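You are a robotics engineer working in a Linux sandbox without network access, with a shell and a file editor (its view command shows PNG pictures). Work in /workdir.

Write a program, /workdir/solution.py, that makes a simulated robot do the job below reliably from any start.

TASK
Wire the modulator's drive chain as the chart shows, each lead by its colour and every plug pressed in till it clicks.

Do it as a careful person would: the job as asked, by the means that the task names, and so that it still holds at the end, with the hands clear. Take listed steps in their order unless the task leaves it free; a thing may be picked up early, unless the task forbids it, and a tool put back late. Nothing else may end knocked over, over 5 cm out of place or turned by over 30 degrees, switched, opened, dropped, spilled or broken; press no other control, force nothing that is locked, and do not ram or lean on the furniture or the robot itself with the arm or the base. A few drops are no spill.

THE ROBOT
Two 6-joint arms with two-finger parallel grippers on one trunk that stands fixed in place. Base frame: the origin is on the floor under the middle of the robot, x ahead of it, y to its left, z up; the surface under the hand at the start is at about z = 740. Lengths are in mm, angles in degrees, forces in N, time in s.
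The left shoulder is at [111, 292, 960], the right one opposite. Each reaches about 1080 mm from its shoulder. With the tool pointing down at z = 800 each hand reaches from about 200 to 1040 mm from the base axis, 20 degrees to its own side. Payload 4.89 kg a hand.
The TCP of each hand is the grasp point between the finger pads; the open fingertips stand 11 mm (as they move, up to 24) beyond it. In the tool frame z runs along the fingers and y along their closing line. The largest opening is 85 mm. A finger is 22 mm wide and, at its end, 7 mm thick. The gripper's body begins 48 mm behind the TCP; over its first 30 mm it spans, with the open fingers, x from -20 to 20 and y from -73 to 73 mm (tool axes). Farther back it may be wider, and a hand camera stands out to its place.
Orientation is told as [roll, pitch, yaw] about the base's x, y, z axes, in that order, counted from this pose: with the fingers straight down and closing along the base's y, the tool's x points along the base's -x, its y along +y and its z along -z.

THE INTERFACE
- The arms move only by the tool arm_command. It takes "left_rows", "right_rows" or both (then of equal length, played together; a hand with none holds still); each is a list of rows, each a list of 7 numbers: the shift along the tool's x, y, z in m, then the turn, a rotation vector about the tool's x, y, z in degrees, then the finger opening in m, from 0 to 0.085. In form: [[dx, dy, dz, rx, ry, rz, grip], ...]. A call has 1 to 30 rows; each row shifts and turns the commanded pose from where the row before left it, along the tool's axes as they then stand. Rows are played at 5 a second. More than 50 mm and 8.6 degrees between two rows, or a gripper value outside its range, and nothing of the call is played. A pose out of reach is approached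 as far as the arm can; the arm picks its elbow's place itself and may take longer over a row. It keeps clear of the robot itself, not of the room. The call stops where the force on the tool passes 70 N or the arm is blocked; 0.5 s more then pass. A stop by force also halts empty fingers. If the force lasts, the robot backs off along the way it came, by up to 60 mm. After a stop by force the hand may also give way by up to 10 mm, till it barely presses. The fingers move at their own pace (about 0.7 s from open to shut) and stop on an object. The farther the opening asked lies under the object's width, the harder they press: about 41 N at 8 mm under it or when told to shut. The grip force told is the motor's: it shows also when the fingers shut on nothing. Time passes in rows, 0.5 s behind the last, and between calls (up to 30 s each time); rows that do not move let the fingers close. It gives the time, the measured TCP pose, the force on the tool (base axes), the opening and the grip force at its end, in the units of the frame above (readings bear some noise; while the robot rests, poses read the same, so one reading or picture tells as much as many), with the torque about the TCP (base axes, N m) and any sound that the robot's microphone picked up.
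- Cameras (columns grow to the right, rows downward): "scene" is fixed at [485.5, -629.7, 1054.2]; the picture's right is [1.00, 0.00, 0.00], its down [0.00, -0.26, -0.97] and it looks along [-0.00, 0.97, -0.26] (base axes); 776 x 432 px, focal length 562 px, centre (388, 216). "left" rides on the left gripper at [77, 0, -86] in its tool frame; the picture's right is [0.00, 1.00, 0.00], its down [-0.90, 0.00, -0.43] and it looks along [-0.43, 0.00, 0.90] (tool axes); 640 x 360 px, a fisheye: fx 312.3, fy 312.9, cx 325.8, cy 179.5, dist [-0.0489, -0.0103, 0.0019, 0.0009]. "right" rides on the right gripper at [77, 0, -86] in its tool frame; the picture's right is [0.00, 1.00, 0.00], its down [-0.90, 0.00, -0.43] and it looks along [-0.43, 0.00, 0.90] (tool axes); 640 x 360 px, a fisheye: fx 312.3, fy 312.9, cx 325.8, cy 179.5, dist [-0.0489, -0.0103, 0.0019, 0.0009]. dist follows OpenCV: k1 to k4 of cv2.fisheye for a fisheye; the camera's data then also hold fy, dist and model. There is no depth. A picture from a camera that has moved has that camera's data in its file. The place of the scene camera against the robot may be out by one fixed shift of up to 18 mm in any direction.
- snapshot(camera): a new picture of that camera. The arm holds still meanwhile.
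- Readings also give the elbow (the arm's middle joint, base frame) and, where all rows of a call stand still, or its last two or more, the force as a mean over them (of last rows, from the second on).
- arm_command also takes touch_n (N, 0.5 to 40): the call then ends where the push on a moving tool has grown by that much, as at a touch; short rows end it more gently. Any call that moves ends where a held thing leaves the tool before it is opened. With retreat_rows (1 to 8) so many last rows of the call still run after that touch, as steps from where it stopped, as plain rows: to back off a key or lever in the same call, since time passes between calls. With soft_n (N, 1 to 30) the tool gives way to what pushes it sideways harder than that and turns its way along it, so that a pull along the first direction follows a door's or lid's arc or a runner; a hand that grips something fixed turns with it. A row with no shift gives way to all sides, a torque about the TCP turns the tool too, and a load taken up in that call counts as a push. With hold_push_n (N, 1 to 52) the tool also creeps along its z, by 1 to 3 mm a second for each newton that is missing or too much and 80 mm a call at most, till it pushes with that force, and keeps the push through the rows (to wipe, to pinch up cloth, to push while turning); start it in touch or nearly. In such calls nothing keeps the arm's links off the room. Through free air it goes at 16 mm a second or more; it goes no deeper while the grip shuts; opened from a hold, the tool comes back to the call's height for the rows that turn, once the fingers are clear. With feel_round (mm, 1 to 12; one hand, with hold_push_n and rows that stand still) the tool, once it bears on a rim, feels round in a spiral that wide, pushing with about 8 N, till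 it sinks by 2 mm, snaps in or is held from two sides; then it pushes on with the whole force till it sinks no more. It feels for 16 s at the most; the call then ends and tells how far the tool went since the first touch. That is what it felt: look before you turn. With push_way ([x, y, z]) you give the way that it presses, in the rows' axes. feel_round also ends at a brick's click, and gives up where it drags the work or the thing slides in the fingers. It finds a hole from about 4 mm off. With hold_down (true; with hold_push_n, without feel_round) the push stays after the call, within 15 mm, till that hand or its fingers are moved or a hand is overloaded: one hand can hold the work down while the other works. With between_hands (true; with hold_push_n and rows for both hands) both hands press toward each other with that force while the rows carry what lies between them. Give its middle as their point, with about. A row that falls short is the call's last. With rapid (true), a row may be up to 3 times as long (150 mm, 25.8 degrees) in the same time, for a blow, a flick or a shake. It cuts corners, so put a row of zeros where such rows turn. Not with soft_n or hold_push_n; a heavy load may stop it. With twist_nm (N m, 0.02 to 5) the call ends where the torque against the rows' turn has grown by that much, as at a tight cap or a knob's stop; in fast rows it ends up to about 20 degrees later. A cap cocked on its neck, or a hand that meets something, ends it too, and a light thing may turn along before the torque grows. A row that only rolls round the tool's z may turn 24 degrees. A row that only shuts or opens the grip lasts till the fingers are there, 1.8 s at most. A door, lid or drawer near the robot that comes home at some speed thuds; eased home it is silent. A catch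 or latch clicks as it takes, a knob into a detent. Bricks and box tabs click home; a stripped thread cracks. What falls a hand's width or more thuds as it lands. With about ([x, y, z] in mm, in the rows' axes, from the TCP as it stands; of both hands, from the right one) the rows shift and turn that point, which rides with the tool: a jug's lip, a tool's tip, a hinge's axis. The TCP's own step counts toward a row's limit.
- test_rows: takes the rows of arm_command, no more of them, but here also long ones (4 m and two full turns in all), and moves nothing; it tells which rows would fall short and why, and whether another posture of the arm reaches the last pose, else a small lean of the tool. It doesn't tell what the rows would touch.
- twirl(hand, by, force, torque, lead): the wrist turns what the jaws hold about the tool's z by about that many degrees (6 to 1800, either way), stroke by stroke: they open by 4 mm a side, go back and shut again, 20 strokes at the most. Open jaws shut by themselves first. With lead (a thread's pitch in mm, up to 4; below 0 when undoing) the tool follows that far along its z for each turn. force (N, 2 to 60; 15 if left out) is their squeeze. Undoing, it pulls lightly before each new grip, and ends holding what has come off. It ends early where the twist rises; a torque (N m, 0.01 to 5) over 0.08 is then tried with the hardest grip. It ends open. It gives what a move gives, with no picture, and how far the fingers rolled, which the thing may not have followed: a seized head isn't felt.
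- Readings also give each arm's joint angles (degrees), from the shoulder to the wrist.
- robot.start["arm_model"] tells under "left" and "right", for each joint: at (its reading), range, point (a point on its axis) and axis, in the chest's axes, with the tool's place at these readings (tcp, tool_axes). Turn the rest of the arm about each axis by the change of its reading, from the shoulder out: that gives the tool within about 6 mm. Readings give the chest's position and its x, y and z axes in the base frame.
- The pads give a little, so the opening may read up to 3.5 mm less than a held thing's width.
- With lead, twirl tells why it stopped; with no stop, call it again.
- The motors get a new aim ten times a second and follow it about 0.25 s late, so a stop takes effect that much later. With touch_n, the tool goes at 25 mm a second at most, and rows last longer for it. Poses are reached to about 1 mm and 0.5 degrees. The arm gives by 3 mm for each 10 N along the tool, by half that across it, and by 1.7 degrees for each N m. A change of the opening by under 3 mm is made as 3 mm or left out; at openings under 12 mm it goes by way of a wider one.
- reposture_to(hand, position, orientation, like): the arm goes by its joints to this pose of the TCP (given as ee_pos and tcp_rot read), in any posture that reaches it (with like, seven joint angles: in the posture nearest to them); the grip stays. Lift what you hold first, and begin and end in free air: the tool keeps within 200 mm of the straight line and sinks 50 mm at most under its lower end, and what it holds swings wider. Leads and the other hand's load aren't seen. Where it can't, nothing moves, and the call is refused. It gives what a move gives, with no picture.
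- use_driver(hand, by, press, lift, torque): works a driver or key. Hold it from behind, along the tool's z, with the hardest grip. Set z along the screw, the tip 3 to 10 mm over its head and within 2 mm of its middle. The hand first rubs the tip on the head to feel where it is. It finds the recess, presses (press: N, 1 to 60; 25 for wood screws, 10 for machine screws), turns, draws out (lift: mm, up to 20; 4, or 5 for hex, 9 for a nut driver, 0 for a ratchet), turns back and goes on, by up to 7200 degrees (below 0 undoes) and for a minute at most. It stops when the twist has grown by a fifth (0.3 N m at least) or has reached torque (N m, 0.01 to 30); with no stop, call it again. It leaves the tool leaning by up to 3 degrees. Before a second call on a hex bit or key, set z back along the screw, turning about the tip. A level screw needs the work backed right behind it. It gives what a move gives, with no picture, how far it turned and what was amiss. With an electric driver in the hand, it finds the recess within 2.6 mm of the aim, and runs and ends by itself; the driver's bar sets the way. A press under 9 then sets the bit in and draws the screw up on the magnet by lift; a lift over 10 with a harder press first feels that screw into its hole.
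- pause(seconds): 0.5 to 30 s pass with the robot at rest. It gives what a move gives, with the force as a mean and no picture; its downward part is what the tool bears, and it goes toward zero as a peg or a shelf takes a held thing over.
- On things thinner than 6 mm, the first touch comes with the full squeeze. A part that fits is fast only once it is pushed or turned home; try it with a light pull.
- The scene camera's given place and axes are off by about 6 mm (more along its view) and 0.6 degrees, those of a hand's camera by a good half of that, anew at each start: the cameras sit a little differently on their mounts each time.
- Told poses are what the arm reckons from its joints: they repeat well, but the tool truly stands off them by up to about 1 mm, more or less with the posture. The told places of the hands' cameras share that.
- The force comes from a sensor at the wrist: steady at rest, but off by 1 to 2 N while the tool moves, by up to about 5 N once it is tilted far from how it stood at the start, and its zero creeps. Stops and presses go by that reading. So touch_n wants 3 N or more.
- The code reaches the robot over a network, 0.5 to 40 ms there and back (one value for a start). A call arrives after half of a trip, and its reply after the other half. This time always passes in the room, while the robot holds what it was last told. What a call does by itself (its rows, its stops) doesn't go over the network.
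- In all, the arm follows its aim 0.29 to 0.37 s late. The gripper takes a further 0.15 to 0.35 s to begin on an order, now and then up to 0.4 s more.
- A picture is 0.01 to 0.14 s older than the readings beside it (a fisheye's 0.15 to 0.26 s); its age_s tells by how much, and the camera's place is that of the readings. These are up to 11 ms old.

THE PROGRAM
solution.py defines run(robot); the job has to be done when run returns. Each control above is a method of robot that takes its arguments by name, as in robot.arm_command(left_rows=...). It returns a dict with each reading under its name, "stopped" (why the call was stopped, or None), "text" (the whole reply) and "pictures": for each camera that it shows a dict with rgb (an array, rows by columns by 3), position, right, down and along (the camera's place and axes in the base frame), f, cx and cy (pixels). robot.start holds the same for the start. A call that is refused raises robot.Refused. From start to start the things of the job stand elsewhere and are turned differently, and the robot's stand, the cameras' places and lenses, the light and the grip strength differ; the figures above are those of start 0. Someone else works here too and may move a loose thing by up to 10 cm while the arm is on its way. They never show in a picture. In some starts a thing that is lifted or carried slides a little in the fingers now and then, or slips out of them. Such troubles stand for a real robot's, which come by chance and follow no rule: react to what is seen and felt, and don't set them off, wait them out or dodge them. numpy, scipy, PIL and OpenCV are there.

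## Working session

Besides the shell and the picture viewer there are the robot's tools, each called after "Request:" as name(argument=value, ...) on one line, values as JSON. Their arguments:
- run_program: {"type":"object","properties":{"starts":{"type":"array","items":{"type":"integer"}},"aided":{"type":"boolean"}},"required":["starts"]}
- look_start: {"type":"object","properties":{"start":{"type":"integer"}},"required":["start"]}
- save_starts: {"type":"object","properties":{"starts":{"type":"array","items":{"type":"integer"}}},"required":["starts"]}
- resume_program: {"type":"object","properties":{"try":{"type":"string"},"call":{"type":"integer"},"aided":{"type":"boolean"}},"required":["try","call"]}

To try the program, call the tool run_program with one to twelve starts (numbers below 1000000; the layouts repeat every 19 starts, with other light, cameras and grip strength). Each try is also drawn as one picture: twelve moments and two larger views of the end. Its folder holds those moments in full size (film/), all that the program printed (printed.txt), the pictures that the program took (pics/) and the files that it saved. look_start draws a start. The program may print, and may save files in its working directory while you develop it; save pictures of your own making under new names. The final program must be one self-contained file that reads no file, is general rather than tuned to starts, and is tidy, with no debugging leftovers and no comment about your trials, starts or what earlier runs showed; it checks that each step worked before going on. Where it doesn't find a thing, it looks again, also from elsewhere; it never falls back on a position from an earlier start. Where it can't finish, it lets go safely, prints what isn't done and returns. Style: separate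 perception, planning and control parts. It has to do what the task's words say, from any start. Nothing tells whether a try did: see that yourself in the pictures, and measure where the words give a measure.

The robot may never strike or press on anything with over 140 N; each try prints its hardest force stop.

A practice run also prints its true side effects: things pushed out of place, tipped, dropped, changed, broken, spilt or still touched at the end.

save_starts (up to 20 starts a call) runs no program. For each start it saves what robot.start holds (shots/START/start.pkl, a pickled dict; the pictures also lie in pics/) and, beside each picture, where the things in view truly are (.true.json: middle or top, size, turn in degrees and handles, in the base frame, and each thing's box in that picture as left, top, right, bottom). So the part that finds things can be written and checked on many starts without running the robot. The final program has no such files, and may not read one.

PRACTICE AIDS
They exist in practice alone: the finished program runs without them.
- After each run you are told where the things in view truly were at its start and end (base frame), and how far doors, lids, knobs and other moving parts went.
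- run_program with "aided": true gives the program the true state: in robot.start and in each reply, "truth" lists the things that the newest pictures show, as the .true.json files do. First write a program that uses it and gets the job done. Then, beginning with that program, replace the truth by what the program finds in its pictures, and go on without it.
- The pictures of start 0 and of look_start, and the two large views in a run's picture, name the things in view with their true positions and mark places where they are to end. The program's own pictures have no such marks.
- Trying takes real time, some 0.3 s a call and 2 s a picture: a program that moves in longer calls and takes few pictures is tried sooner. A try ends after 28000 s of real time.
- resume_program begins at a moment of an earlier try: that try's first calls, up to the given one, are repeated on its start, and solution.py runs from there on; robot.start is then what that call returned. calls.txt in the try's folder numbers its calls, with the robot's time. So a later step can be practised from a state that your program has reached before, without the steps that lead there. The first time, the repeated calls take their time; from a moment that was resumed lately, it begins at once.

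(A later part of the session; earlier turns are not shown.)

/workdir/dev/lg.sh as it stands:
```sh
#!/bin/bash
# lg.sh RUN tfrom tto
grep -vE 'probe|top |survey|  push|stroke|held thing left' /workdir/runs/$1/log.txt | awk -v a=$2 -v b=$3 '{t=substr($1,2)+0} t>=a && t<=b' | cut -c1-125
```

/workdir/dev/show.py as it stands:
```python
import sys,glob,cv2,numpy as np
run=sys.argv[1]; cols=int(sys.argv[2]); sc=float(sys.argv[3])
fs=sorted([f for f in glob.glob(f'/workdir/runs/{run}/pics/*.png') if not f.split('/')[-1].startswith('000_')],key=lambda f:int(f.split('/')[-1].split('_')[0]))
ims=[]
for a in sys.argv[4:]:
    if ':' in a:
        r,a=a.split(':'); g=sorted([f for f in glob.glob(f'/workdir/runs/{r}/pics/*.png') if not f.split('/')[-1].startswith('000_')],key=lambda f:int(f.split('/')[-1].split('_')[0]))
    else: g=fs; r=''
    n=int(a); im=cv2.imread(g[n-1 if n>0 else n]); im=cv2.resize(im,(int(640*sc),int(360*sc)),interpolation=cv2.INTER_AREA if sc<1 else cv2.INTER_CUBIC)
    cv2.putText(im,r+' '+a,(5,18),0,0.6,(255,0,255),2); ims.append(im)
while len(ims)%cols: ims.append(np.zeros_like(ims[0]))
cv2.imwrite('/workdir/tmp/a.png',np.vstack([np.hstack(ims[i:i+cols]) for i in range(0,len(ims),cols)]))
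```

Request:
run_program(starts=[21,22,23,24,27,28,29,30,31,34,35,37], aided=false)

```text
start 21: the program ran to its end; ended at 1127 s after 511 calls; force stops 0; side effects: none; picture: runs/016_start21/film.png
truly, at the start (base frame, mm): blue coax lead middle [536.0, 419.0, 748.0]; blue coax plug middle [449.0, 407.0, 747.0], turned -67.0 degrees; blue coax plug middle [470.0, 359.0, 747.0], turned -67.0 degrees; red coax lead middle [450.0, 426.0, 743.0]; red coax plug middle [354.0, 387.0, 747.0], turned -52.0 degrees; red coax plug middle [388.0, 344.0, 747.0], turned -52.0 degrees; white coax lead middle [478.0, 185.0, 743.0]; white coax plug middle [391.0, 240.0, 747.0], turned -107.0 degrees; white coax plug middle [375.0, 189.0, 747.0], turned -107.0 degrees; green coax lead middle [537.0, 67.0, 746.0]; green coax plug middle [492.0, 116.0, 747.0], turned -88.0 degrees; green coax plug middle [493.0, 62.0, 747.0], turned -88.0 degrees; yellow coax lead middle [468.0, -52.0, 743.0]; yellow coax plug middle [371.0, -18.0, 747.0], turned -94.0 degrees; yellow coax plug middle [367.0, -72.0, 747.0], turned -94.0 degrees; slotted holder middle [598.0, -140.0, 757.0], turned -90.0 degrees
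truly, at the end (base frame, mm): blue coax lead middle [651.0, 224.0, 816.0]; blue coax plug middle [612.0, 345.0, 787.0], turned -88.0 degrees; blue coax plug middle [613.0, 103.0, 788.0], turned -82.0 degrees; red coax lead middle [670.0, 257.0, 806.0]; red coax plug middle [613.0, 272.0, 788.0], turned -120.0 degrees; red coax plug middle [613.0, 200.0, 787.0], turned -77.0 degrees; white coax lead middle [672.0, 31.0, 805.0]; white coax plug middle [613.0, -15.0, 787.0], turned -74.0 degrees; white coax plug middle [613.0, 57.0, 787.0], turned 130.0 degrees; green coax lead middle [636.0, 443.0, 806.0]; green coax plug middle [613.0, 425.0, 788.0], turned -87.0 degrees; green coax plug middle [613.0, 490.0, 786.0], turned 61.0 degrees; yellow coax lead middle [656.0, 272.0, 829.0]; yellow coax plug middle [613.0, 160.0, 787.0], turned -74.0 degrees; yellow coax plug middle [613.0, 385.0, 787.0], turned 123.0 degrees; wiring chart middle [795.0, 313.0, 873.0], turned -90.0 degrees
All five leads are plugged in.
r1 ok; r2 P; y1 P; y2 ok; g1 P; g shifted; g2 P; b1 P; b2 ok; w1 ok; w2 ok; empty [];

start 22: the program ran to its end; ended at 1154 s after 533 calls; force stops 0; side effects: none; picture: runs/016_start22/film.png
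truly, at the start (base frame, mm): blue coax lead middle [505.0, 638.0, 743.0]; blue coax plug middle [400.0, 626.0, 747.0], turned -59.0 degrees; blue coax plug middle [427.0, 582.0, 747.0], turned -59.0 degrees; red coax lead middle [490.0, 318.0, 743.0]; red coax plug middle [423.0, 397.0, 747.0], turned -124.0 degrees; red coax plug middle [393.0, 352.0, 747.0], turned -124.0 degrees; white coax lead middle [517.0, 296.0, 743.0]; white coax plug middle [426.0, 285.0, 747.0], turned -69.0 degrees; white coax plug middle [445.0, 235.0, 747.0], turned -69.0 degrees; green coax lead middle [471.0, 102.0, 743.0]; green coax plug middle [389.0, 165.0, 747.0], turned -112.0 degrees; green coax plug middle [369.0, 115.0, 747.0], turned -112.0 degrees; yellow coax lead middle [494.0, -72.0, 743.0]; yellow coax plug middle [403.0, -23.0, 747.0], turned -97.0 degrees; yellow coax plug middle [396.0, -77.0, 747.0], turned -97.0 degrees; slotted holder middle [598.0, -90.0, 757.0], turned -90.0 degrees
truly, at the end (base frame, mm): blue coax lead middle [657.0, 271.0, 820.0]; blue coax plug middle [613.0, 395.0, 787.0], turned -166.0 degrees; blue coax plug middle [613.0, 153.0, 788.0], turned -79.0 degrees; red coax lead middle [675.0, 296.0, 810.0]; red coax plug middle [613.0, 250.0, 786.0], turned -83.0 degrees; red coax plug middle [613.0, 323.0, 787.0], turned 123.0 degrees; white coax lead middle [626.0, 77.0, 870.0]; white coax plug middle [613.0, 35.0, 787.0], turned -83.0 degrees; white coax plug middle [613.0, 107.0, 788.0], turned 107.0 degrees; green coax lead middle [674.0, 499.0, 811.0]; green coax plug middle [613.0, 475.0, 787.0], turned 69.0 degrees; green coax plug middle [613.0, 540.0, 786.0], turned -107.0 degrees; yellow coax lead middle [658.0, 328.0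, 819.0]; yellow coax plug middle [613.0, 210.0, 787.0], turned -83.0 degrees; yellow coax plug middle [613.0, 435.0, 788.0], turned 84.0 degrees; wiring chart middle [814.0, 302.0, 873.0], turned -98.0 degrees
All five leads are plugged in.
r1 P; r2 P; y1 P; y2 ok; g1 P; g2 P; b shifted; b1 ok; b2 P; w1 ok; w2 P; empty [];

start 23: the program ran to its end; ended at 1210 s after 554 calls; force stops 0; side effects: none; picture: runs/016_start23/film.png
truly, at the start (base frame, mm): blue coax lead middle [545.0, 430.0, 743.0]; blue coax plug middle [482.0, 512.0, 747.0], turned -126.0 degrees; blue coax plug middle [449.0, 468.0, 747.0], turned -126.0 degrees; red coax lead middle [530.0, 353.0, 744.0]; red coax plug middle [430.0, 323.0, 747.0], turned -58.0 degrees; red coax plug middle [461.0, 279.0, 747.0], turned -57.0 degrees; white coax lead middle [560.0, 203.0, 743.0]; white coax plug middle [464.0, 219.0, 747.0], turned -51.0 degrees; white coax plug middle [498.0, 177.0, 747.0], turned -51.0 degrees; green coax lead middle [587.0, 22.0, 743.0]; green coax plug middle [540.0, -1.0, 747.0], turned -99.0 degrees; green coax plug middle [532.0, -54.0, 747.0], turned -99.0 degrees; yellow coax lead middle [532.0, -67.0, 743.0]; yellow coax plug middle [432.0, -94.0, 747.0], turned -60.0 degrees; yellow coax plug middle [459.0, -140.0, 747.0], turned -60.0 degrees; slotted holder middle [548.0, -190.0, 757.0], turned -90.0 degrees
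truly, at the end (base frame, mm): blue coax lead middle [701.0, 174.0, 820.0]; blue coax plug middle [662.0, 53.0, 787.0], turned 101.0 degrees; blue coax plug middle [663.0, 295.0, 787.0], turned -93.0 degrees; red coax lead middle [717.0, 190.0, 787.0]; red coax plug middle [663.0, 222.0, 787.0], turned -127.0 degrees; red coax plug middle [663.0, 150.0, 788.0], turned -84.0 degrees; white coax lead middle [700.0, -49.0, 787.0]; white coax plug middle [662.0, 7.0, 787.0], turned -110.0 degrees; white coax plug middle [663.0, -65.0, 787.0], turned -74.0 degrees; green coax lead middle [690.0, 408.0, 795.0]; green coax plug middle [663.0, 440.0, 787.0], turned -72.0 degrees; green coax plug middle [663.0, 376.0, 787.0], turned 92.0 degrees; yellow coax lead middle [705.0, 229.0, 810.0]; yellow coax plug middle [663.0, 110.0, 787.0], turned -76.0 degrees; yellow coax plug middle [663.0, 335.0, 787.0], turned 75.0 degrees; isolator middle [448.0, -585.0, 762.0], turned -90.0 degrees
All five leads are plugged in.
r1 ok; r2 ok; y1 ok; y shifted; y2 P; g1 P; g2 P; b1 P; b2 ok; w1 P; w2 P; empty [];

start 24: the program ran to its end; ended at 1409 s after 648 calls; force stops 0; side effects: none; picture: runs/016_start24/film.png
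truly, at the start (base frame, mm): blue coax lead middle [610.0, 534.0, 743.0]; blue coax plug middle [507.0, 535.0, 747.0], turned -76.0 degrees; blue coax plug middle [520.0, 484.0, 747.0], turned -76.0 degrees; red coax lead middle [617.0, 262.0, 772.0]; red coax plug middle [533.0, 310.0, 747.0], turned -102.0 degrees; red coax plug middle [522.0, 258.0, 747.0], turned -102.0 degrees; white coax lead middle [504.0, 310.0, 743.0]; white coax plug middle [401.0, 308.0, 747.0], turned -73.0 degrees; white coax plug middle [417.0, 256.0, 747.0], turned -73.0 degrees; green coax lead middle [492.0, 55.0, 743.0]; green coax plug middle [401.0, 104.0, 747.0], turned -103.0 degrees; green coax plug middle [389.0, 51.0, 747.0], turned -103.0 degrees; yellow coax lead middle [567.0, -46.0, 742.0]; yellow coax plug middle [479.0, -10.0, 747.0], turned -81.0 degrees; yellow coax plug middle [487.0, -63.0, 747.0], turned -81.0 degrees; slotted holder middle [548.0, -190.0, 757.0], turned -90.0 degrees
truly, at the end (base frame, mm): blue coax lead middle [703.0, 178.0, 813.0]; blue coax plug middle [663.0, 53.0, 787.0], turned 59.0 degrees; blue coax plug middle [663.0, 295.0, 786.0], turned -84.0 degrees; red coax lead middle [695.0, 172.0, 789.0]; red coax plug middle [663.0, 150.0, 786.0], turned -149.0 degrees; red coax plug middle [663.0, 222.0, 787.0], turned -113.0 degrees; white coax lead middle [726.0, -19.0, 824.0]; white coax plug middle [663.0, -65.0, 788.0], turned -72.0 degrees; white coax plug middle [663.0, 7.0, 787.0], turned 150.0 degrees; green coax lead middle [714.0, 406.0, 785.0]; green coax plug middle [663.0, 440.0, 787.0], turned -71.0 degrees; green coax plug middle [662.0, 375.0, 788.0], turned -19.0 degrees; yellow coax lead middle [687.0, 230.0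, 806.0]; yellow coax plug middle [663.0, 110.0, 787.0], turned 106.0 degrees; yellow coax plug middle [663.0, 335.0, 786.0], turned -112.0 degrees; isolator middle [448.0, -585.0, 762.0], turned -90.0 degrees
All five leads are plugged in.
r1 NOCLICK; r1 NOCLICK; r1 P; r shifted; r2 P; y1 P; y2 ok; g1 ok; g2 ok; b shifted; b1 P; b2 ok; w1 P; w2 ok; empty [];

start 27: the program ran to its end; ended at 1163 s after 533 calls; force stops 0; side effects: none; picture: runs/016_start27/film.png
truly, at the start (base frame, mm): blue coax lead middle [602.0, 527.0, 743.0]; blue coax plug middle [504.0, 555.0, 747.0], turned -92.0 degrees; blue coax plug middle [501.0, 503.0, 747.0], turned -92.0 degrees; red coax lead middle [565.0, 309.0, 742.0]; red coax plug middle [492.0, 353.0, 747.0], turned -114.0 degrees; red coax plug middle [470.0, 304.0, 747.0], turned -114.0 degrees; white coax lead middle [586.0, 183.0, 748.0]; white coax plug middle [505.0, 220.0, 747.0], turned -81.0 degrees; white coax plug middle [514.0, 167.0, 747.0], turned -81.0 degrees; green coax lead middle [481.0, 11.0, 743.0]; green coax plug middle [390.0, 60.0, 747.0], turned -103.0 degrees; green coax plug middle [378.0, 8.0, 747.0], turned -103.0 degrees; yellow coax lead middle [507.0, -84.0, 743.0]; yellow coax plug middle [405.0, -71.0, 747.0], turned -82.0 degrees; yellow coax plug middle [412.0, -124.0, 747.0], turned -82.0 degrees; slotted holder middle [648.0, -190.0, 757.0], turned -90.0 degrees
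truly, at the end (base frame, mm): blue coax lead middle [701.0, 175.0, 810.0]; blue coax plug middle [663.0, 53.0, 788.0], turned 104.0 degrees; blue coax plug middle [663.0, 295.0, 787.0], turned -104.0 degrees; red coax lead middle [714.0, 202.0, 793.0]; red coax plug middle [663.0, 223.0, 788.0], turned -83.0 degrees; red coax plug middle [663.0, 150.0, 786.0], turned -74.0 degrees; white coax lead middle [716.0, -29.0, 800.0]; white coax plug middle [664.0, 7.0, 788.0], turned -68.0 degrees; white coax plug middle [663.0, -65.0, 787.0], turned -74.0 degrees; green coax lead middle [716.0, 403.0, 786.0]; green coax plug middle [663.0, 440.0, 787.0], turned -80.0 degrees; green coax plug middle [663.0, 375.0, 787.0], turned -79.0 degrees; yellow coax lead middle [710.0, 222.0, 806.0]; yellow coax plug middle [663.0, 335.0, 788.0], turned -103.0 degrees; yellow coax plug middle [663.0, 110.0, 787.0], turned -76.0 degrees; isolator middle [448.0, -585.0, 762.0], turned -90.0 degrees
All five leads are plugged in.
r1 P; r2 P; y1 ok; y2 P; g1 ok; g2 ok; b shifted; b1 P; b2 P; w1 P; w2 P; empty [];

start 28: the program ran to its end; ended at 1298 s after 593 calls; force stops 0; side effects: none; picture: runs/016_start28/film.png
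truly, at the start (base frame, mm): blue coax lead middle [626.0, 524.0, 743.0]; blue coax plug middle [529.0, 529.0, 747.0], turned -82.0 degrees; blue coax plug middle [525.0, 509.0, 747.0], turned -90.0 degrees; red coax lead middle [500.0, 282.0, 743.0]; red coax plug middle [410.0, 333.0, 747.0], turned -104.0 degrees; red coax plug middle [397.0, 280.0, 747.0], turned -104.0 degrees; white coax lead middle [572.0, 205.0, 745.0]; white coax plug middle [487.0, 159.0, 747.0], turned -57.0 degrees; white coax plug middle [517.0, 114.0, 747.0], turned -57.0 degrees; green coax lead middle [520.0, 108.0, 743.0]; green coax plug middle [417.0, 109.0, 747.0], turned -75.0 degrees; green coax plug middle [431.0, 57.0, 747.0], turned -75.0 degrees; yellow coax lead middle [533.0, -88.0, 743.0]; yellow coax plug middle [431.0, -97.0, 747.0], turned -70.0 degrees; yellow coax plug middle [450.0, -148.0, 747.0], turned -70.0 degrees; slotted holder middle [548.0, -190.0, 757.0], turned -90.0 degrees
truly, at the end (base frame, mm): blue coax lead middle [702.0, 178.0, 819.0]; blue coax plug middle [663.0, 295.0, 786.0], turned 77.0 degrees; blue coax plug middle [663.0, 53.0, 787.0], turned -76.0 degrees; red coax lead middle [719.0, 194.0, 795.0]; red coax plug middle [663.0, 150.0, 786.0], turned -80.0 degrees; red coax plug middle [663.0, 223.0, 787.0], turned 53.0 degrees; white coax lead middle [716.0, -24.0, 791.0]; white coax plug middle [663.0, -65.0, 786.0], turned 114.0 degrees; white coax plug middle [663.0, 8.0, 787.0], turned 97.0 degrees; green coax lead middle [713.0, 392.0, 790.0]; green coax plug middle [663.0, 375.0, 787.0], turned 120.0 degrees; green coax plug middle [663.0, 440.0, 786.0], turned -86.0 degrees; yellow coax lead middle [709.0, 222.0, 825.0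]; yellow coax plug middle [663.0, 110.0, 787.0], turned -78.0 degrees; yellow coax plug middle [663.0, 335.0, 788.0], turned 133.0 degrees; isolator middle [448.0, -585.0, 762.0], turned -90.0 degrees
All five leads are plugged in.
r1 P; r2 P; y1 P; y2 ok; g1 P; g shifted; g2 ok; b shifted; b1 P; b2 P; w shifted; w1 P; w2 P; empty [];

start 29: the program ran to its end; ended at 1103 s after 499 calls; force stops 0; side effects: none; picture: runs/016_start29/film.png
truly, at the start (base frame, mm): blue coax lead middle [529.0, 424.0, 746.0]; blue coax plug middle [464.0, 455.0, 747.0], turned -121.0 degrees; blue coax plug middle [437.0, 410.0, 747.0], turned -121.0 degrees; red coax lead middle [450.0, 355.0, 743.0]; red coax plug middle [365.0, 424.0, 747.0], turned -80.0 degrees; red coax plug middle [375.0, 371.0, 747.0], turned -80.0 degrees; white coax lead middle [527.0, 207.0, 743.0]; white coax plug middle [487.0, 306.0, 747.0], turned -115.0 degrees; white coax plug middle [465.0, 257.0, 747.0], turned -115.0 degrees; green coax lead middle [474.0, 30.0, 743.0]; green coax plug middle [399.0, 100.0, 747.0], turned -117.0 degrees; green coax plug middle [374.0, 52.0, 747.0], turned -117.0 degrees; yellow coax lead middle [469.0, -75.0, 743.0]; yellow coax plug middle [367.0, -87.0, 747.0], turned -68.0 degrees; yellow coax plug middle [387.0, -137.0, 747.0], turned -68.0 degrees; slotted holder middle [598.0, -190.0, 757.0], turned -90.0 degrees
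truly, at the end (base frame, mm): blue coax lead middle [644.0, 178.0, 805.0]; blue coax plug middle [613.0, 295.0, 787.0], turned -98.0 degrees; blue coax plug middle [613.0, 53.0, 787.0], turned -79.0 degrees; red coax lead middle [613.0, 151.0, 794.0]; red coax plug middle [612.0, 150.0, 787.0], turned -77.0 degrees; red coax plug middle [613.0, 222.0, 788.0], turned -116.0 degrees; white coax lead middle [657.0, -11.0, 785.0]; white coax plug middle [613.0, -65.0, 787.0], turned -80.0 degrees; white coax plug middle [614.0, 7.0, 787.0], turned 116.0 degrees; green coax lead middle [666.0, 401.0, 785.0]; green coax plug middle [613.0, 440.0, 787.0], turned -93.0 degrees; green coax plug middle [613.0, 375.0, 786.0], turned -81.0 degrees; yellow coax lead middle [660.0, 225.0, 810.0]; yellow coax plug middle [613.0, 110.0, 787.0], turned 15.0 degrees; yellow coax plug middle [613.0, 335.0, 787.0], turned -118.0 degrees; isolator middle [398.0, -585.0, 762.0], turned -90.0 degrees
All five leads are plugged in.
r1 ok; r2 ok; y1 ok; y2 P; g1 ok; g2 P; b1 P; b2 P; w1 P; w2 ok; empty [];

start 30: the program ran to its end; ended at 1444 s after 702 calls; force stops 0; side effects: none; picture: runs/016_start30/film.png
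truly, at the start (base frame, mm): blue coax lead middle [440.0, 461.0, 743.0]; blue coax plug middle [367.0, 534.0, 747.0], turned -120.0 degrees; blue coax plug middle [340.0, 488.0, 747.0], turned -120.0 degrees; red coax lead middle [493.0, 368.0, 756.0]; red coax plug middle [435.0, 409.0, 747.0], turned -64.0 degrees; red coax plug middle [460.0, 361.0, 747.0], turned -63.0 degrees; white coax lead middle [384.0, 255.0, 743.0]; white coax plug middle [285.0, 226.0, 747.0], turned -58.0 degrees; white coax plug middle [314.0, 180.0, 747.0], turned -58.0 degrees; green coax lead middle [479.0, 106.0, 742.0]; green coax plug middle [419.0, 112.0, 747.0], turned -107.0 degrees; green coax plug middle [403.0, 61.0, 747.0], turned -107.0 degrees; yellow coax lead middle [444.0, -30.0, 748.0]; yellow coax plug middle [407.0, -8.0, 747.0], turned -95.0 degrees; yellow coax plug middle [403.0, -59.0, 747.0], turned -95.0 degrees; slotted holder middle [448.0, -140.0, 757.0], turned -90.0 degrees
truly, at the end (base frame, mm): blue coax lead middle [601.0, 226.0, 830.0]; blue coax plug middle [563.0, 103.0, 786.0], turned 55.0 degrees; blue coax plug middle [563.0, 345.0, 787.0], turned -96.0 degrees; red coax lead middle [573.0, 244.0, 786.0]; red coax plug middle [529.0, 276.0, 783.0], turned -96.0 degrees; red coax plug middle [563.0, 200.0, 786.0], turned -72.0 degrees; white coax lead middle [622.0, 28.0, 840.0]; white coax plug middle [563.0, -15.0, 787.0], turned -70.0 degrees; white coax plug middle [564.0, 57.0, 787.0], turned 95.0 degrees; green coax lead middle [595.0, 452.0, 789.0]; green coax plug middle [563.0, 425.0, 787.0], turned 83.0 degrees; green coax plug middle [563.0, 490.0, 787.0], turned -102.0 degrees; yellow coax lead middle [599.0, 279.0,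 805.0]; yellow coax plug middle [564.0, 385.0, 788.0], turned -57.0 degrees; yellow coax plug middle [563.0, 160.0, 787.0], turned -83.0 degrees; wiring chart middle [770.0, 282.0, 873.0], turned -80.0 degrees
Not plugged in: oscillator out
r1 P; r2 NOCLICK; r SETBACK: the fingers didn't shut on it; r SETBACK: the fingers didn't shut on it; r SETBACK: the fingers didn't shut on it; r SETBACK: the fingers didn't shut on it; r SETBACK: the fingers didn't shut on it; r SETBACK: the fingers didn't shut on it; r SETBACK: the fingers didn't shut on it; y shifted; y1 ok; y shifted; y2 ok; g1 P; g2 P; b1 P; b2 ok; w1 P; w2 P; r SETBACK: the fingers didn't shut on it; r SETBACK: the fingers didn't shut on it; r SETBACK: the fingers didn't shut on it; r SETBACK: the fingers didn't shut on it; r SETBACK: the fingers didn't shut on it; r SETBACK: the fingers didn't shut on it; r SETBACK: the fingers didn't shut on it;

start 31: the program ran to its end; ended at 1307 s after 601 calls; force stops 0; side effects: none; picture: runs/016_start31/film.png
truly, at the start (base frame, mm): blue coax lead middle [579.0, 481.0, 747.0]; blue coax plug middle [552.0, 524.0, 747.0], turned -121.0 degrees; blue coax plug middle [525.0, 479.0, 747.0], turned -121.0 degrees; red coax lead middle [498.0, 390.0, 743.0]; red coax plug middle [405.0, 436.0, 747.0], turned -101.0 degrees; red coax plug middle [395.0, 383.0, 747.0], turned -101.0 degrees; white coax lead middle [483.0, 245.0, 743.0]; white coax plug middle [397.0, 302.0, 747.0], turned -108.0 degrees; white coax plug middle [380.0, 251.0, 747.0], turned -108.0 degrees; green coax lead middle [579.0, 58.0, 746.0]; green coax plug middle [499.0, 104.0, 747.0], turned -104.0 degrees; green coax plug middle [486.0, 52.0, 747.0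], turned -104.0 degrees; yellow coax lead middle [500.0, 48.0, 743.0]; yellow coax plug middle [423.0, 116.0, 747.0], turned -116.0 degrees; yellow coax plug middle [399.0, 68.0, 747.0], turned -116.0 degrees; slotted holder middle [548.0, -140.0, 757.0], turned -90.0 degrees
truly, at the end (base frame, mm): blue coax lead middle [685.0, 241.0, 815.0]; blue coax plug middle [663.0, 103.0, 786.0], turned -99.0 degrees; blue coax plug middle [663.0, 345.0, 787.0], turned -94.0 degrees; red coax lead middle [715.0, 245.0, 788.0]; red coax plug middle [663.0, 200.0, 787.0], turned -76.0 degrees; red coax plug middle [663.0, 273.0, 786.0], turned 76.0 degrees; white coax lead middle [719.0, 36.0, 808.0]; white coax plug middle [663.0, -15.0, 786.0], turned -78.0 degrees; white coax plug middle [663.0, 57.0, 787.0], turned 154.0 degrees; green coax lead middle [715.0, 450.0, 795.0]; green coax plug middle [663.0, 490.0, 788.0], turned -78.0 degrees; green coax plug middle [663.0, 425.0, 787.0], turned -122.0 degrees; yellow coax lead middle [709.0, 272.0, 803.0]; yellow coax plug middle [663.0, 385.0, 786.0], turned -134.0 degrees; yellow coax plug middle [663.0, 160.0, 786.0], turned -74.0 degrees; wiring chart middle [865.0, 265.0, 873.0], turned -95.0 degrees
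All five leads are plugged in.
r1 ok; r2 P; y1 P; y2 P; g1 ok; g2 ok; b1 ok; b2 ok; w1 NOCLICK; w1 NOCLICK; w1 P; w2 ok; empty [];

start 34: the program ran to its end; ended at 1053 s after 493 calls; force stops 0; side effects: none; picture: runs/016_start34/film.png
truly, at the start (base frame, mm): blue coax lead middle [516.0, 427.0, 743.0]; blue coax plug middle [441.0, 497.0, 747.0], turned -118.0 degrees; blue coax plug middle [415.0, 450.0, 747.0], turned -118.0 degrees; red coax lead middle [557.0, 323.0, 742.0]; red coax plug middle [459.0, 348.0, 747.0], turned -60.0 degrees; red coax plug middle [487.0, 301.0, 747.0], turned -60.0 degrees; white coax lead middle [587.0, 183.0, 746.0]; white coax plug middle [528.0, 168.0, 747.0], turned -105.0 degrees; white coax plug middle [514.0, 116.0, 747.0], turned -105.0 degrees; green coax lead middle [529.0, 175.0, 743.0]; green coax plug middle [428.0, 191.0, 747.0], turned -84.0 degrees; green coax plug middle [433.0, 137.0, 747.0], turned -84.0 degrees; yellow coax lead middle [552.0, -45.0, 742.0]; yellow coax plug middle [454.0, -8.0, 747.0], turned -81.0 degrees; yellow coax plug middle [462.0, -62.0, 747.0], turned -81.0 degrees; slotted holder middle [548.0, -190.0, 757.0], turned -90.0 degrees
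truly, at the end (base frame, mm): blue coax lead middle [690.0, 177.0, 843.0]; blue coax plug middle [663.0, 53.0, 787.0], turned -69.0 degrees; blue coax plug middle [662.0, 295.0, 787.0], turned 89.0 degrees; red coax lead middle [712.0, 174.0, 788.0]; red coax plug middle [663.0, 223.0, 787.0], turned -124.0 degrees; red coax plug middle [663.0, 150.0, 787.0], turned -79.0 degrees; white coax lead middle [701.0, 16.0, 807.0]; white coax plug middle [662.0, 7.0, 787.0], turned -89.0 degrees; white coax plug middle [663.0, -65.0, 788.0], turned -71.0 degrees; green coax lead middle [716.0, 403.0, 785.0]; green coax plug middle [663.0, 440.0, 787.0], turned -88.0 degrees; green coax plug middle [662.0, 375.0, 786.0], turned -81.0 degrees; yellow coax lead middle [707.0, 230.0, 826.0]; yellow coax plug middle [663.0, 110.0, 787.0], turned -84.0 degrees; yellow coax plug middle [663.0, 335.0, 787.0], turned 125.0 degrees; isolator middle [448.0, -585.0, 762.0], turned -90.0 degrees
All five leads are plugged in.
r1 P; r2 P; y1 ok; y2 P; g1 ok; g2 P; b1 P; b2 P; w1 ok; w2 ok; empty [];

start 35: the program ran to its end; ended at 1154 s after 533 calls; force stops 0; side effects: none; picture: runs/016_start35/film.png
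truly, at the start (base frame, mm): blue coax lead middle [488.0, 424.0, 743.0]; blue coax plug middle [407.0, 489.0, 747.0], turned -114.0 degrees; blue coax plug middle [386.0, 440.0, 747.0], turned -114.0 degrees; red coax lead middle [523.0, 232.0, 743.0]; red coax plug middle [445.0, 300.0, 747.0], turned -116.0 degrees; red coax plug middle [422.0, 251.0, 747.0], turned -116.0 degrees; white coax lead middle [571.0, 173.0, 746.0]; white coax plug middle [494.0, 172.0, 747.0], turned -102.0 degrees; white coax plug middle [483.0, 119.0, 747.0], turned -102.0 degrees; green coax lead middle [487.0, 36.0, 743.0]; green coax plug middle [402.0, 95.0, 747.0], turned -110.0 degrees; green coax plug middle [384.0, 44.0, 747.0], turned -110.0 degrees; yellow coax lead middle [543.0, 20.0, 744.0]; yellow coax plug middle [442.0, 55.0, 747.0], turned -80.0 degrees; yellow coax plug middle [451.0, 2.0, 747.0], turned -80.0 degrees; slotted holder middle [648.0, -190.0, 757.0], turned -90.0 degrees
truly, at the end (base frame, mm): blue coax lead middle [706.0, 176.0, 815.0]; blue coax plug middle [663.0, 295.0, 787.0], turned -33.0 degrees; blue coax plug middle [663.0, 53.0, 787.0], turned -83.0 degrees; red coax lead middle [718.0, 190.0, 787.0]; red coax plug middle [663.0, 223.0, 788.0], turned -126.0 degrees; red coax plug middle [663.0, 150.0, 787.0], turned -70.0 degrees; white coax lead middle [665.0, 4.0, 794.0]; white coax plug middle [663.0, -65.0, 787.0], turned -76.0 degrees; white coax plug middle [663.0, 7.0, 787.0], turned -83.0 degrees; green coax lead middle [721.0, 401.0, 799.0]; green coax plug middle [663.0, 375.0, 787.0], turned 79.0 degrees; green coax plug middle [663.0, 440.0, 786.0], turned -79.0 degrees; yellow coax lead middle [707.0, 219.0, 802.0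]; yellow coax plug middle [663.0, 335.0, 787.0], turned -122.0 degrees; yellow coax plug middle [663.0, 110.0, 786.0], turned -77.0 degrees; wiring chart middle [875.0, 160.0, 873.0], turned -83.0 degrees
All five leads are plugged in.
r1 ok; r2 ok; y shifted; y1 P; y2 P; g1 P; g2 P; b1 ok; b2 ok; w1 ok; w2 P; empty [];

start 37: the program ran to its end; ended at 2098 s after 925 calls; force stops 0; side effects: none; picture: runs/016_start37/film.png
truly, at the start (base frame, mm): blue coax lead middle [583.0, 451.0, 743.0]; blue coax plug middle [517.0, 513.0, 747.0], turned -66.0 degrees; blue coax plug middle [539.0, 464.0, 747.0], turned -66.0 degrees; red coax lead middle [506.0, 253.0, 743.0]; red coax plug middle [429.0, 321.0, 747.0], turned -116.0 degrees; red coax plug middle [405.0, 272.0, 747.0], turned -116.0 degrees; white coax lead middle [578.0, 185.0, 747.0]; white coax plug middle [501.0, 234.0, 747.0], turned -109.0 degrees; white coax plug middle [483.0, 183.0, 747.0], turned -109.0 degrees; green coax lead middle [546.0, 66.0, 742.0]; green coax plug middle [461.0, 120.0, 747.0], turned -109.0 degrees; green coax plug middle [444.0, 70.0, 747.0], turned -109.0 degrees; yellow coax lead middle [546.0, -79.0, 743.0]; yellow coax plug middle [446.0, -90.0, 747.0], turned -73.0 degrees; yellow coax plug middle [462.0, -141.0, 747.0], turned -73.0 degrees; slotted holder middle [548.0, -190.0, 757.0], turned -90.0 degrees
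truly, at the end (base frame, mm): blue coax lead middle [599.0, 192.0, 779.0]; blue coax plug middle [663.0, 294.0, 787.0], turned -84.0 degrees; blue coax plug middle [479.0, 137.0, 747.0], turned 79.0 degrees; red coax lead middle [721.0, 197.0, 798.0]; red coax plug middle [663.0, 150.0, 787.0], turned -74.0 degrees; red coax plug middle [663.0, 223.0, 787.0], turned 78.0 degrees; white coax lead middle [717.0, -18.0, 797.0]; white coax plug middle [663.0, 7.0, 787.0], turned -79.0 degrees; white coax plug middle [663.0, -65.0, 788.0], turned -82.0 degrees; green coax lead middle [711.0, 394.0, 786.0]; green coax plug middle [664.0, 375.0, 788.0], turned 49.0 degrees; green coax plug middle [663.0, 440.0, 786.0], turned -89.0 degrees; yellow coax lead middle [652.0, 226.0, 805.0]; yellow coax plug middle [663.0, 110.0, 787.0], turned -81.0 degrees; yellow coax plug middle [663.0, 335.0, 787.0], turned 79.0 degrees; wiring chart middle [883.0, 193.0, 873.0], turned -85.0 degrees
Not plugged in: switch out, amplifier in
r1 P; r2 P; y1 P; y2 ok; g1 ok; g2 P; b shifted; b1 P; b2 ok; w1 P; w2 P; empty [switch out]; b anew; b SETBACK: the hand didn't get there: stopped in row 7 (left hand): the force on; b SETBACK: the hand didn't get there: stopped in row 5 (left hand): the force on; b shifted; b SETBACK: the hand didn't get there: stopped in row 9 (left hand): the force on; b SETBACK: the hand didn't get there: stopped in row 10 (left hand): the force on; b shifted; b SETBACK: the hand didn't get there: stopped in row 10 (left hand): the force on; b SETBACK: the hand didn't get there: stopped in row 8 (left hand): the force on; b shifted; b SETBACK: the hand didn't get there: stopped in row 8 (left hand): the force on; b SETBACK: the hand didn't get there: stopped in row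 9 (left hand): the force on; b shifted; b SETBACK: the hand didn't get there: stopped in row 9 (left hand): the force on; b SETBACK: the hand didn't get there: stopped in row 7 (left hand): the force on; b shifted;
```

```bash
cd /workdir && dev/lg.sh 016_start37 820 1420 | head -50; echo; grep -n -B24 -A4 "r2 NOCLICK" runs/016_start30/log.txt | cut -c1-120
```

```text
t856 c381 p67 press True last 29.9 18.4 4.0
t857 c382 p67 RESULT b1 P
t878 c394 p72 inspect blue [315.3 -165.0 7.6] 74.7 rise 0.66 0.82
t889 c398 p72 touch True 1.19 pitch 45.0 yaw 74.7 cost 0.00 14.0
t892 c400 p72 grip 14.1
t892 c401 p73 held 0.00 0.52
t951 c422 p74 RESULT b2 ok
t972 c434 p79 inspect white [256.5 -180.5 7.9] -18.4 rise 1.37 0.65
t981 c438 p79 touch True 1.33 pitch 45.0 yaw -18.4 cost 0.00 14.0
t984 c440 p79 grip 13.6
t984 c441 p80 held 0.00 0.34
t984 c441 p80 landing load in [353.9 -180.0] [-45.0 18.0]
t1064 c475 p82 press True last 31.3 14.9 2.0
t1065 c476 p82 RESULT w1 P
t1085 c488 p87 inspect white [343.5 -152.2 7.9] -54.2 rise 1.39 0.61
t1096 c492 p87 touch True 1.02 pitch 45.0 yaw -54.2 cost 0.00 14.0
t1099 c494 p87 grip 14.1
t1099 c495 p88 held -0.50 0.38
t1181 c527 p89 press True last 30.2 17.5 6.4
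t1183 c528 p89 RESULT w2 P
t1197 c536 p92 RESULT empty [switch out]
t1231 c556 p101 grip 14.1
t1236 c559 p101    ! None [] pop
t1245 c565 p101 drawn 14.1 pull 14.5
t1245 c565 p101 RESULT b anew
t1245 c565 p101 landing switch out [296.1 -180.0] [-45.0 -0.01]
t1257 c568 p101 RESULT b SETBACK: the hand didn't get there: stopped in row 7 (left hand): the force on 
t1294 c584 p106 inspect blue [419.5 -144.3 9.2] 26.3 rise 4.6 0.77
t1305 c588 p106 touch True 0.84 pitch 49.6 yaw 26.3 cost 1.85 14.0
t1308 c590 p106 grip 14.1
t1308 c591 p107 held 0.00 0.67
t1308 c591 p107 landing switch out [296.1 -180.0] [-45.0 -0.01]
t1319 c594 p107 RESULT b SETBACK: the hand didn't get there: stopped in row 5 (left hand): the force on 
t1355 c610 p112 inspect blue [338.8 -195.4 8.5] -18.1 rise 3.7 0.76
t1355 c610 p112 shift to [254.0 -185.0] -0.01
t1364 c614 p112 touch True 1.42 pitch 0.00 yaw -18.1 cost 1.81 14.0
t1367 c616 p112 grip 13.6
t1382 c623 p113 RESULT b shifted
t1398 c633 p118 inspect blue [252.9 -191.3 8.4] -38.1 rise 2.0 0.79
t1408 c637 p118 touch True 1.23 pitch 45.0 yaw -38.1 cost 0.00 14.0
t1411 c639 p118 grip 14.1
t1411 c640 p119 held 0.50 0.60
t1411 c640 p119 landing switch out [296.1 -180.0] [-45.0 -0.01]

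70-t282 c150 p23    push -0.17 [-0.67 0.36 8.0]
71-t282 c150 p23  probe [2.5 -2.5] depth -0.17 force [-0.67 0.36 8.0]
72-t288 c154 p23    push -0.30 [-2.8 0.94 7.8]
73-t288 c154 p23  probe [2.5 2.5] depth -0.30 force [-2.8 0.94 7.8]
74-t292 c158 p23    push 1.00 [0.33 -1.18 2.5]
75-t294 c159 p23    push 1.80 [-0.37 -0.52 4.0]
76-t295 c160 p23    push 1.83 [-0.89 -0.34 7.3]
77-t297 c161 p23    push 1.97 [-1.07 -0.24 9.5]
78-t298 c162 p23    push 2.1 [-1.07 -0.37 12.2]
79-t300 c163 p23    push 3.2 [-1.49 -0.36 14.8]
80-t301 c164 p23    push 3.1 [-1.00 -0.38 17.6]
81-t301 c164 p23  probe [-7.5 0.00] depth 3.1 force [-1.00 -0.38 17.6]
82-t310 c169 p23    ! stopped in row 3 (left hand): the held thing left the tool; the commanded pose is now the measured
83-t310 c169 p23    stroke 36.0 [0.69 0.11 0.97] 3.9
84-t311 c170 p23    stroke 33.2 [0.51 -0.40 1.27] 3.9
85-t313 c171 p23    stroke 32.4 [0.24 0.06 1.27] 3.9
86-t314 c172 p23    stroke 30.1 [0.15 0.16 1.06] 3.9
87-t316 c173 p23    stroke 29.3 [0.46 0.41 1.07] 3.9
88-t317 c174 p23    stroke 27.4 [0.15 0.15 0.98] 3.9
89-t318 c175 p23    stroke 25.3 [-0.16 0.13 1.16] 3.9
90-t320 c176 p23    stroke 24.6 [-0.15 -0.20 1.33] 3.9
91-t321 c177 p23    stroke 22.4 [-0.14 -0.21 0.74] 3.9
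92-t323 c178 p23    stroke 20.8 [0.12 -0.48 0.65] 3.9
93-t323 c178 p23 press False last 20.8 -0.15 3.9
94:t324 c179 p23 RESULT r2 NOCLICK
95-t338 c185 p24 grip 0.00
96-t340 c186 p24 RESULT r SETBACK: the fingers didn't shut on it
97-t351 c192 p25 grip 0.00
98-t353 c193 p25 RESULT r SETBACK: the fingers didn't shut on it
```

```bash
cd /workdir && python3 dev/show.py 016_start37 2 1.2 90 91 92 101 016_start30:22 016_start30:23 016_start30:24 016_start37:107; sed -n 45,70p runs/016_start30/log.txt | cut -c1-110
```

```text
t230 c110 p23  probe [2.5 0.00] depth 0.10 force [-2.0 -0.05 10.6]
t235 c114 p23    push 1.10 [-0.84 -0.13 2.0]
t236 c115 p23    push 1.57 [-1.44 0.02 4.7]
t238 c116 p23    push 1.63 [-3.6 -1.71 8.2]
t239 c117 p23    push 1.63 [-3.4 0.09 10.8]
t240 c118 p23    push 2.4 [-2.6 0.52 13.4]
t242 c119 p23    push 2.6 [-0.26 0.03 14.9]
t242 c119 p23  probe [-5.0 0.00] depth 2.6 force [-0.26 0.03 14.9]
t247 c123 p23    push -0.14 [-1.45 0.56 5.5]
t249 c124 p23    push -0.17 [-1.25 0.55 8.3]
t249 c124 p23  probe [5.0 0.00] depth -0.17 force [-1.25 0.55 8.3]
t254 c128 p23    push -0.27 [-1.34 0.40 4.0]
t255 c129 p23    push -0.24 [-1.10 0.31 6.7]
t256 c130 p23    push -0.24 [-1.64 0.45 11.2]
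t256 c130 p23  probe [0.00 -2.5] depth -0.24 force [-1.64 0.45 11.2]
t262 c134 p23    push -0.50 [-2.5 0.58 6.8]
t263 c135 p23    push -0.53 [-0.82 0.58 9.1]
t263 c135 p23  probe [0.00 2.5] depth -0.53 force [-0.82 0.58 9.1]
t268 c139 p23    push -0.13 [-3.3 0.05 5.1]
t270 c140 p23    push -0.07 [-1.16 -0.38 6.9]
t271 c141 p23    push -0.13 [-1.00 -0.46 9.4]
t271 c141 p23  probe [-2.5 -2.5] depth -0.13 force [-1.00 -0.46 9.4]
t276 c145 p23    push -0.23 [-1.06 0.60 5.1]
t278 c146 p23    push -0.23 [-0.94 0.66 9.9]
t278 c146 p23  probe [-2.5 2.5] depth -0.23 force [-0.94 0.66 9.9]
t282 c150 p23    push -0.17 [-0.67 0.36 8.0]
```

View /workdir/tmp/a.png

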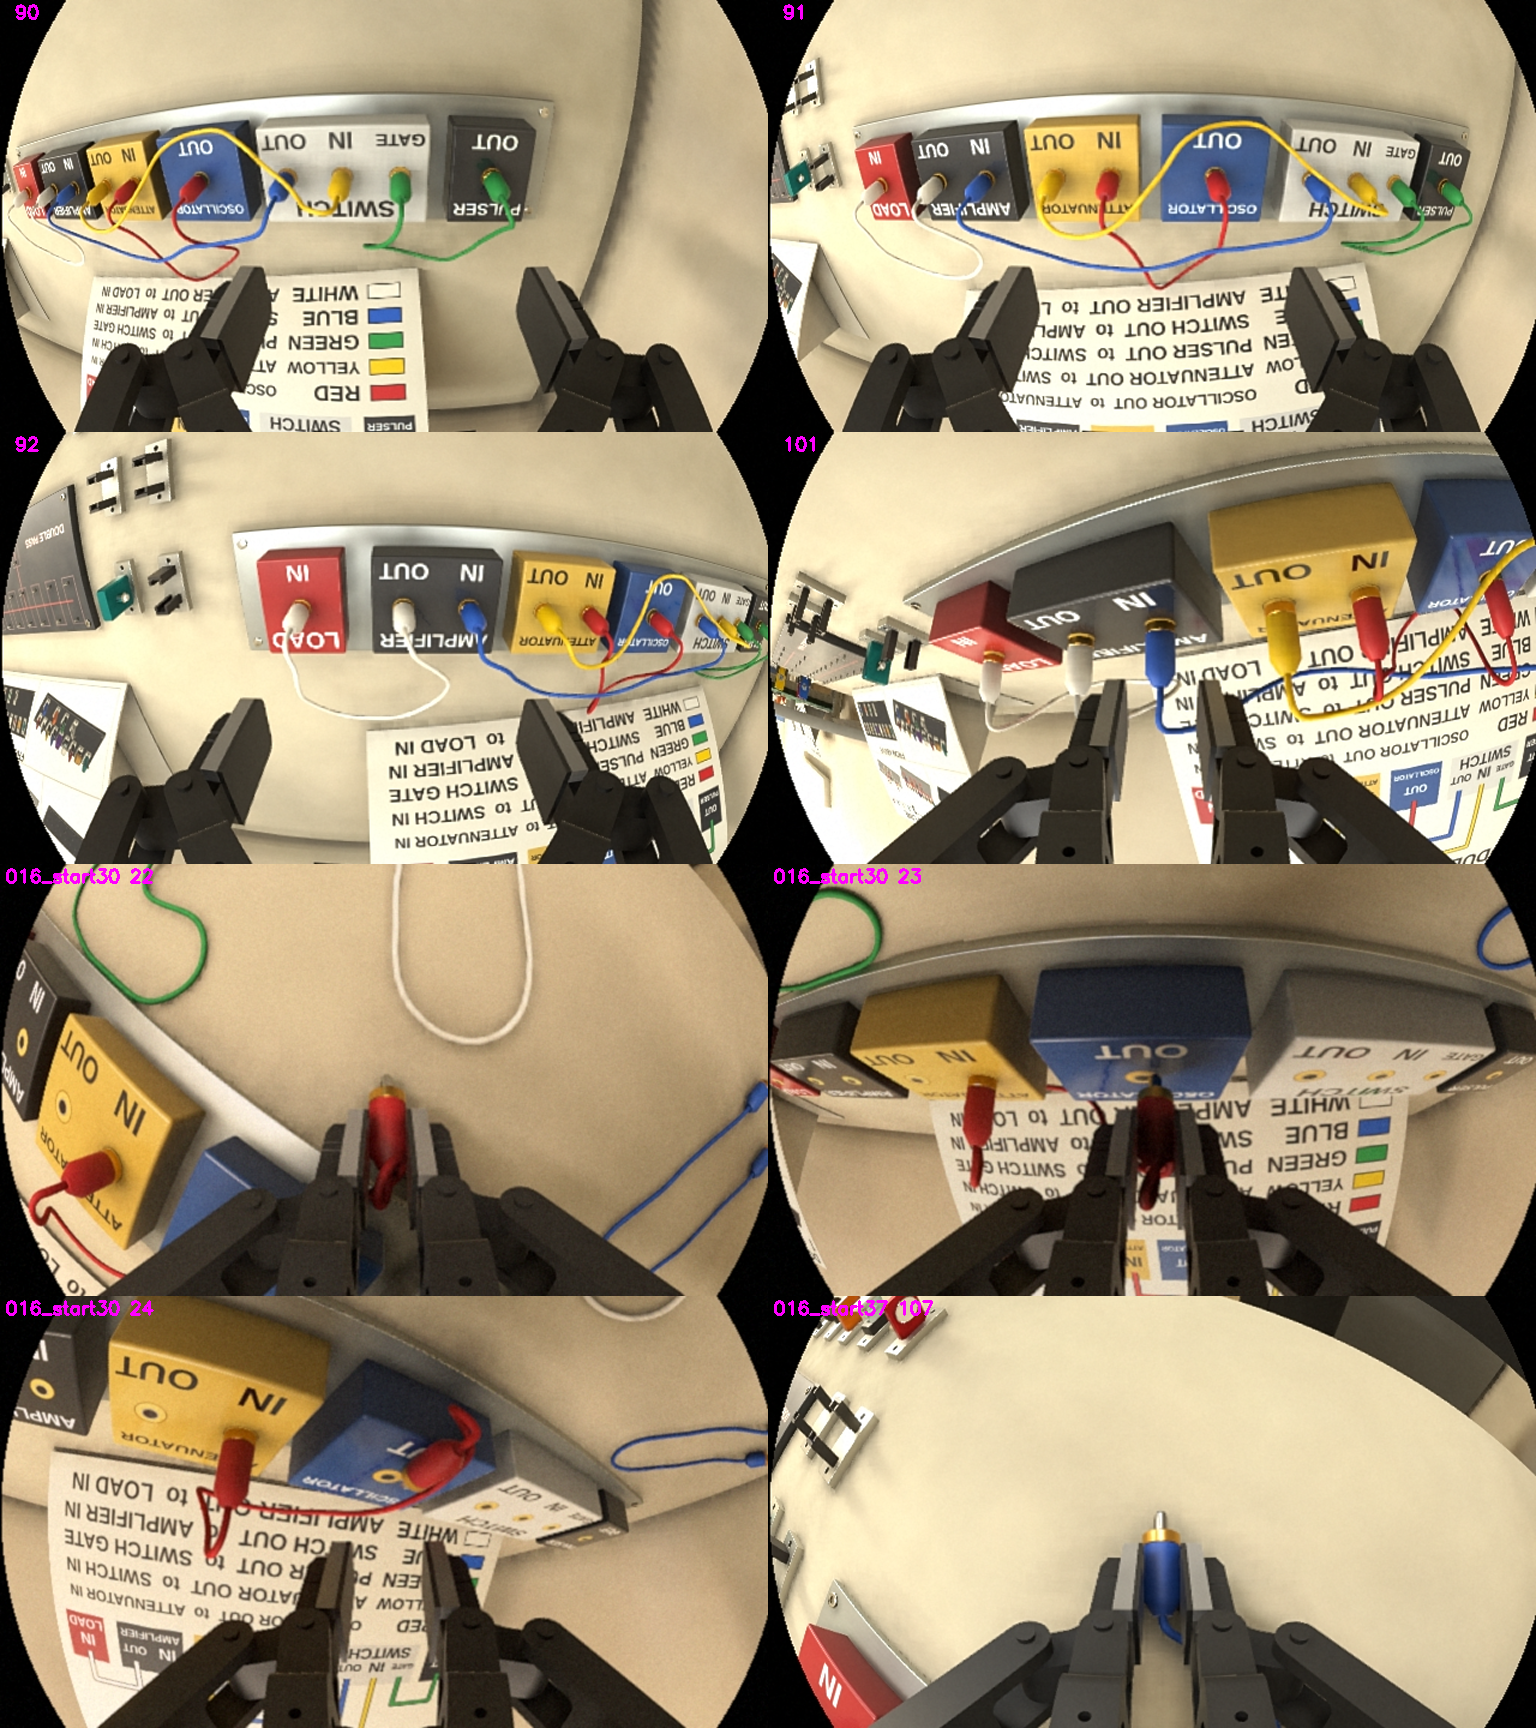

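```bash
cd /workdir && sed -n 28,45p runs/016_start30/log.txt | cut -c1-110; echo; grep -h " top " runs/016_*/log.txt runs/014_*/log.txt | awk '{print $5}' | sort -n | awk '{a[NR]=$1} END{print NR; for(i=1;i<=20;i++) printf "%s ", a[int(i*NR/20)]; print ""; print a[1],a[2],a[3],a[NR-4],a[NR-3],a[NR-2],a[NR-1]}'; grep -c pop runs/016_*/log.txt | tr '\n' ' '; echo; grep -h '  !' runs/016_*/log.txt | sed -E 's/^t[0-9]+ c[0-9]+ p[0-9]+//; s/row [0-9]+/row/; s/[0-9.]+/N/g' | cut -c1-110 | sort | uniq -c | sort -rn | head
```

```text
t139 c69 p16 RESULT r1 P
t152 c77 p19 survey {r:[[207 -78 42]], y:[[549 -161 -3] [498 -156 -5]], g:[[429 -160 -16] [377 -144 -16]], b:[
t163 c81 p21 inspect red [207.2 -78.9 15.4] 34.5 rise -21.2 0.58
t172 c85 p21 touch False 0.42 pitch 23.8 yaw 34.5 cost 10.6 14.0
t173 c86 p21 grip 14.0
t173 c87 p22 held 1.50 0.72
t203 c92 p22 top 0.32
t212 c97 p23    push 0.13 [-1.66 0.51 4.5]
t214 c98 p23    push 0.20 [-1.01 0.16 8.7]
t214 c98 p23  probe [0.00 0.00] depth 0.20 force [-1.01 0.16 8.7]
t219 c102 p23    push 0.23 [-0.73 -0.04 3.1]
t220 c103 p23    push 0.30 [-1.09 0.12 5.0]
t222 c104 p23    push 0.30 [-1.68 0.29 9.3]
t222 c104 p23  probe [-2.5 0.00] depth 0.30 force [-1.68 0.29 9.3]
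t227 c108 p23    push 0.03 [-0.45 -0.53 3.3]
t228 c109 p23    push 0.06 [-1.00 -0.41 7.0]
t230 c110 p23    push 0.10 [-2.0 -0.05 10.6]
t230 c110 p23  probe [2.5 0.00] depth 0.10 force [-2.0 -0.05 10.6]

228
-1.28 -1.11 -0.97 -0.81 -0.67 -0.57 -0.48 -0.39 -0.30 -0.15 0.01 0.04 0.14 0.30 0.39 0.50 0.69 0.83 1.03 1.46 
-2.0 -1.76 -1.71 1.27 1.27 1.33 1.44
runs/016_start21/log.txt:0 runs/016_start22/log.txt:0 runs/016_start23/log.txt:0 runs/016_start24/log.txt:0 runs/016_start27/log.txt:0 runs/016_start28/log.txt:0 runs/016_start29/log.txt:0 runs/016_start30/log.txt:0 runs/016_start31/log.txt:0 runs/016_start34/log.txt:0 runs/016_start35/log.txt:0 runs/016_start37/log.txt:1 
     55     ! stopped in row (left hand): the held thing left the tool; the commanded pose is now the measured one [] 
      1     ! None [] pop
```

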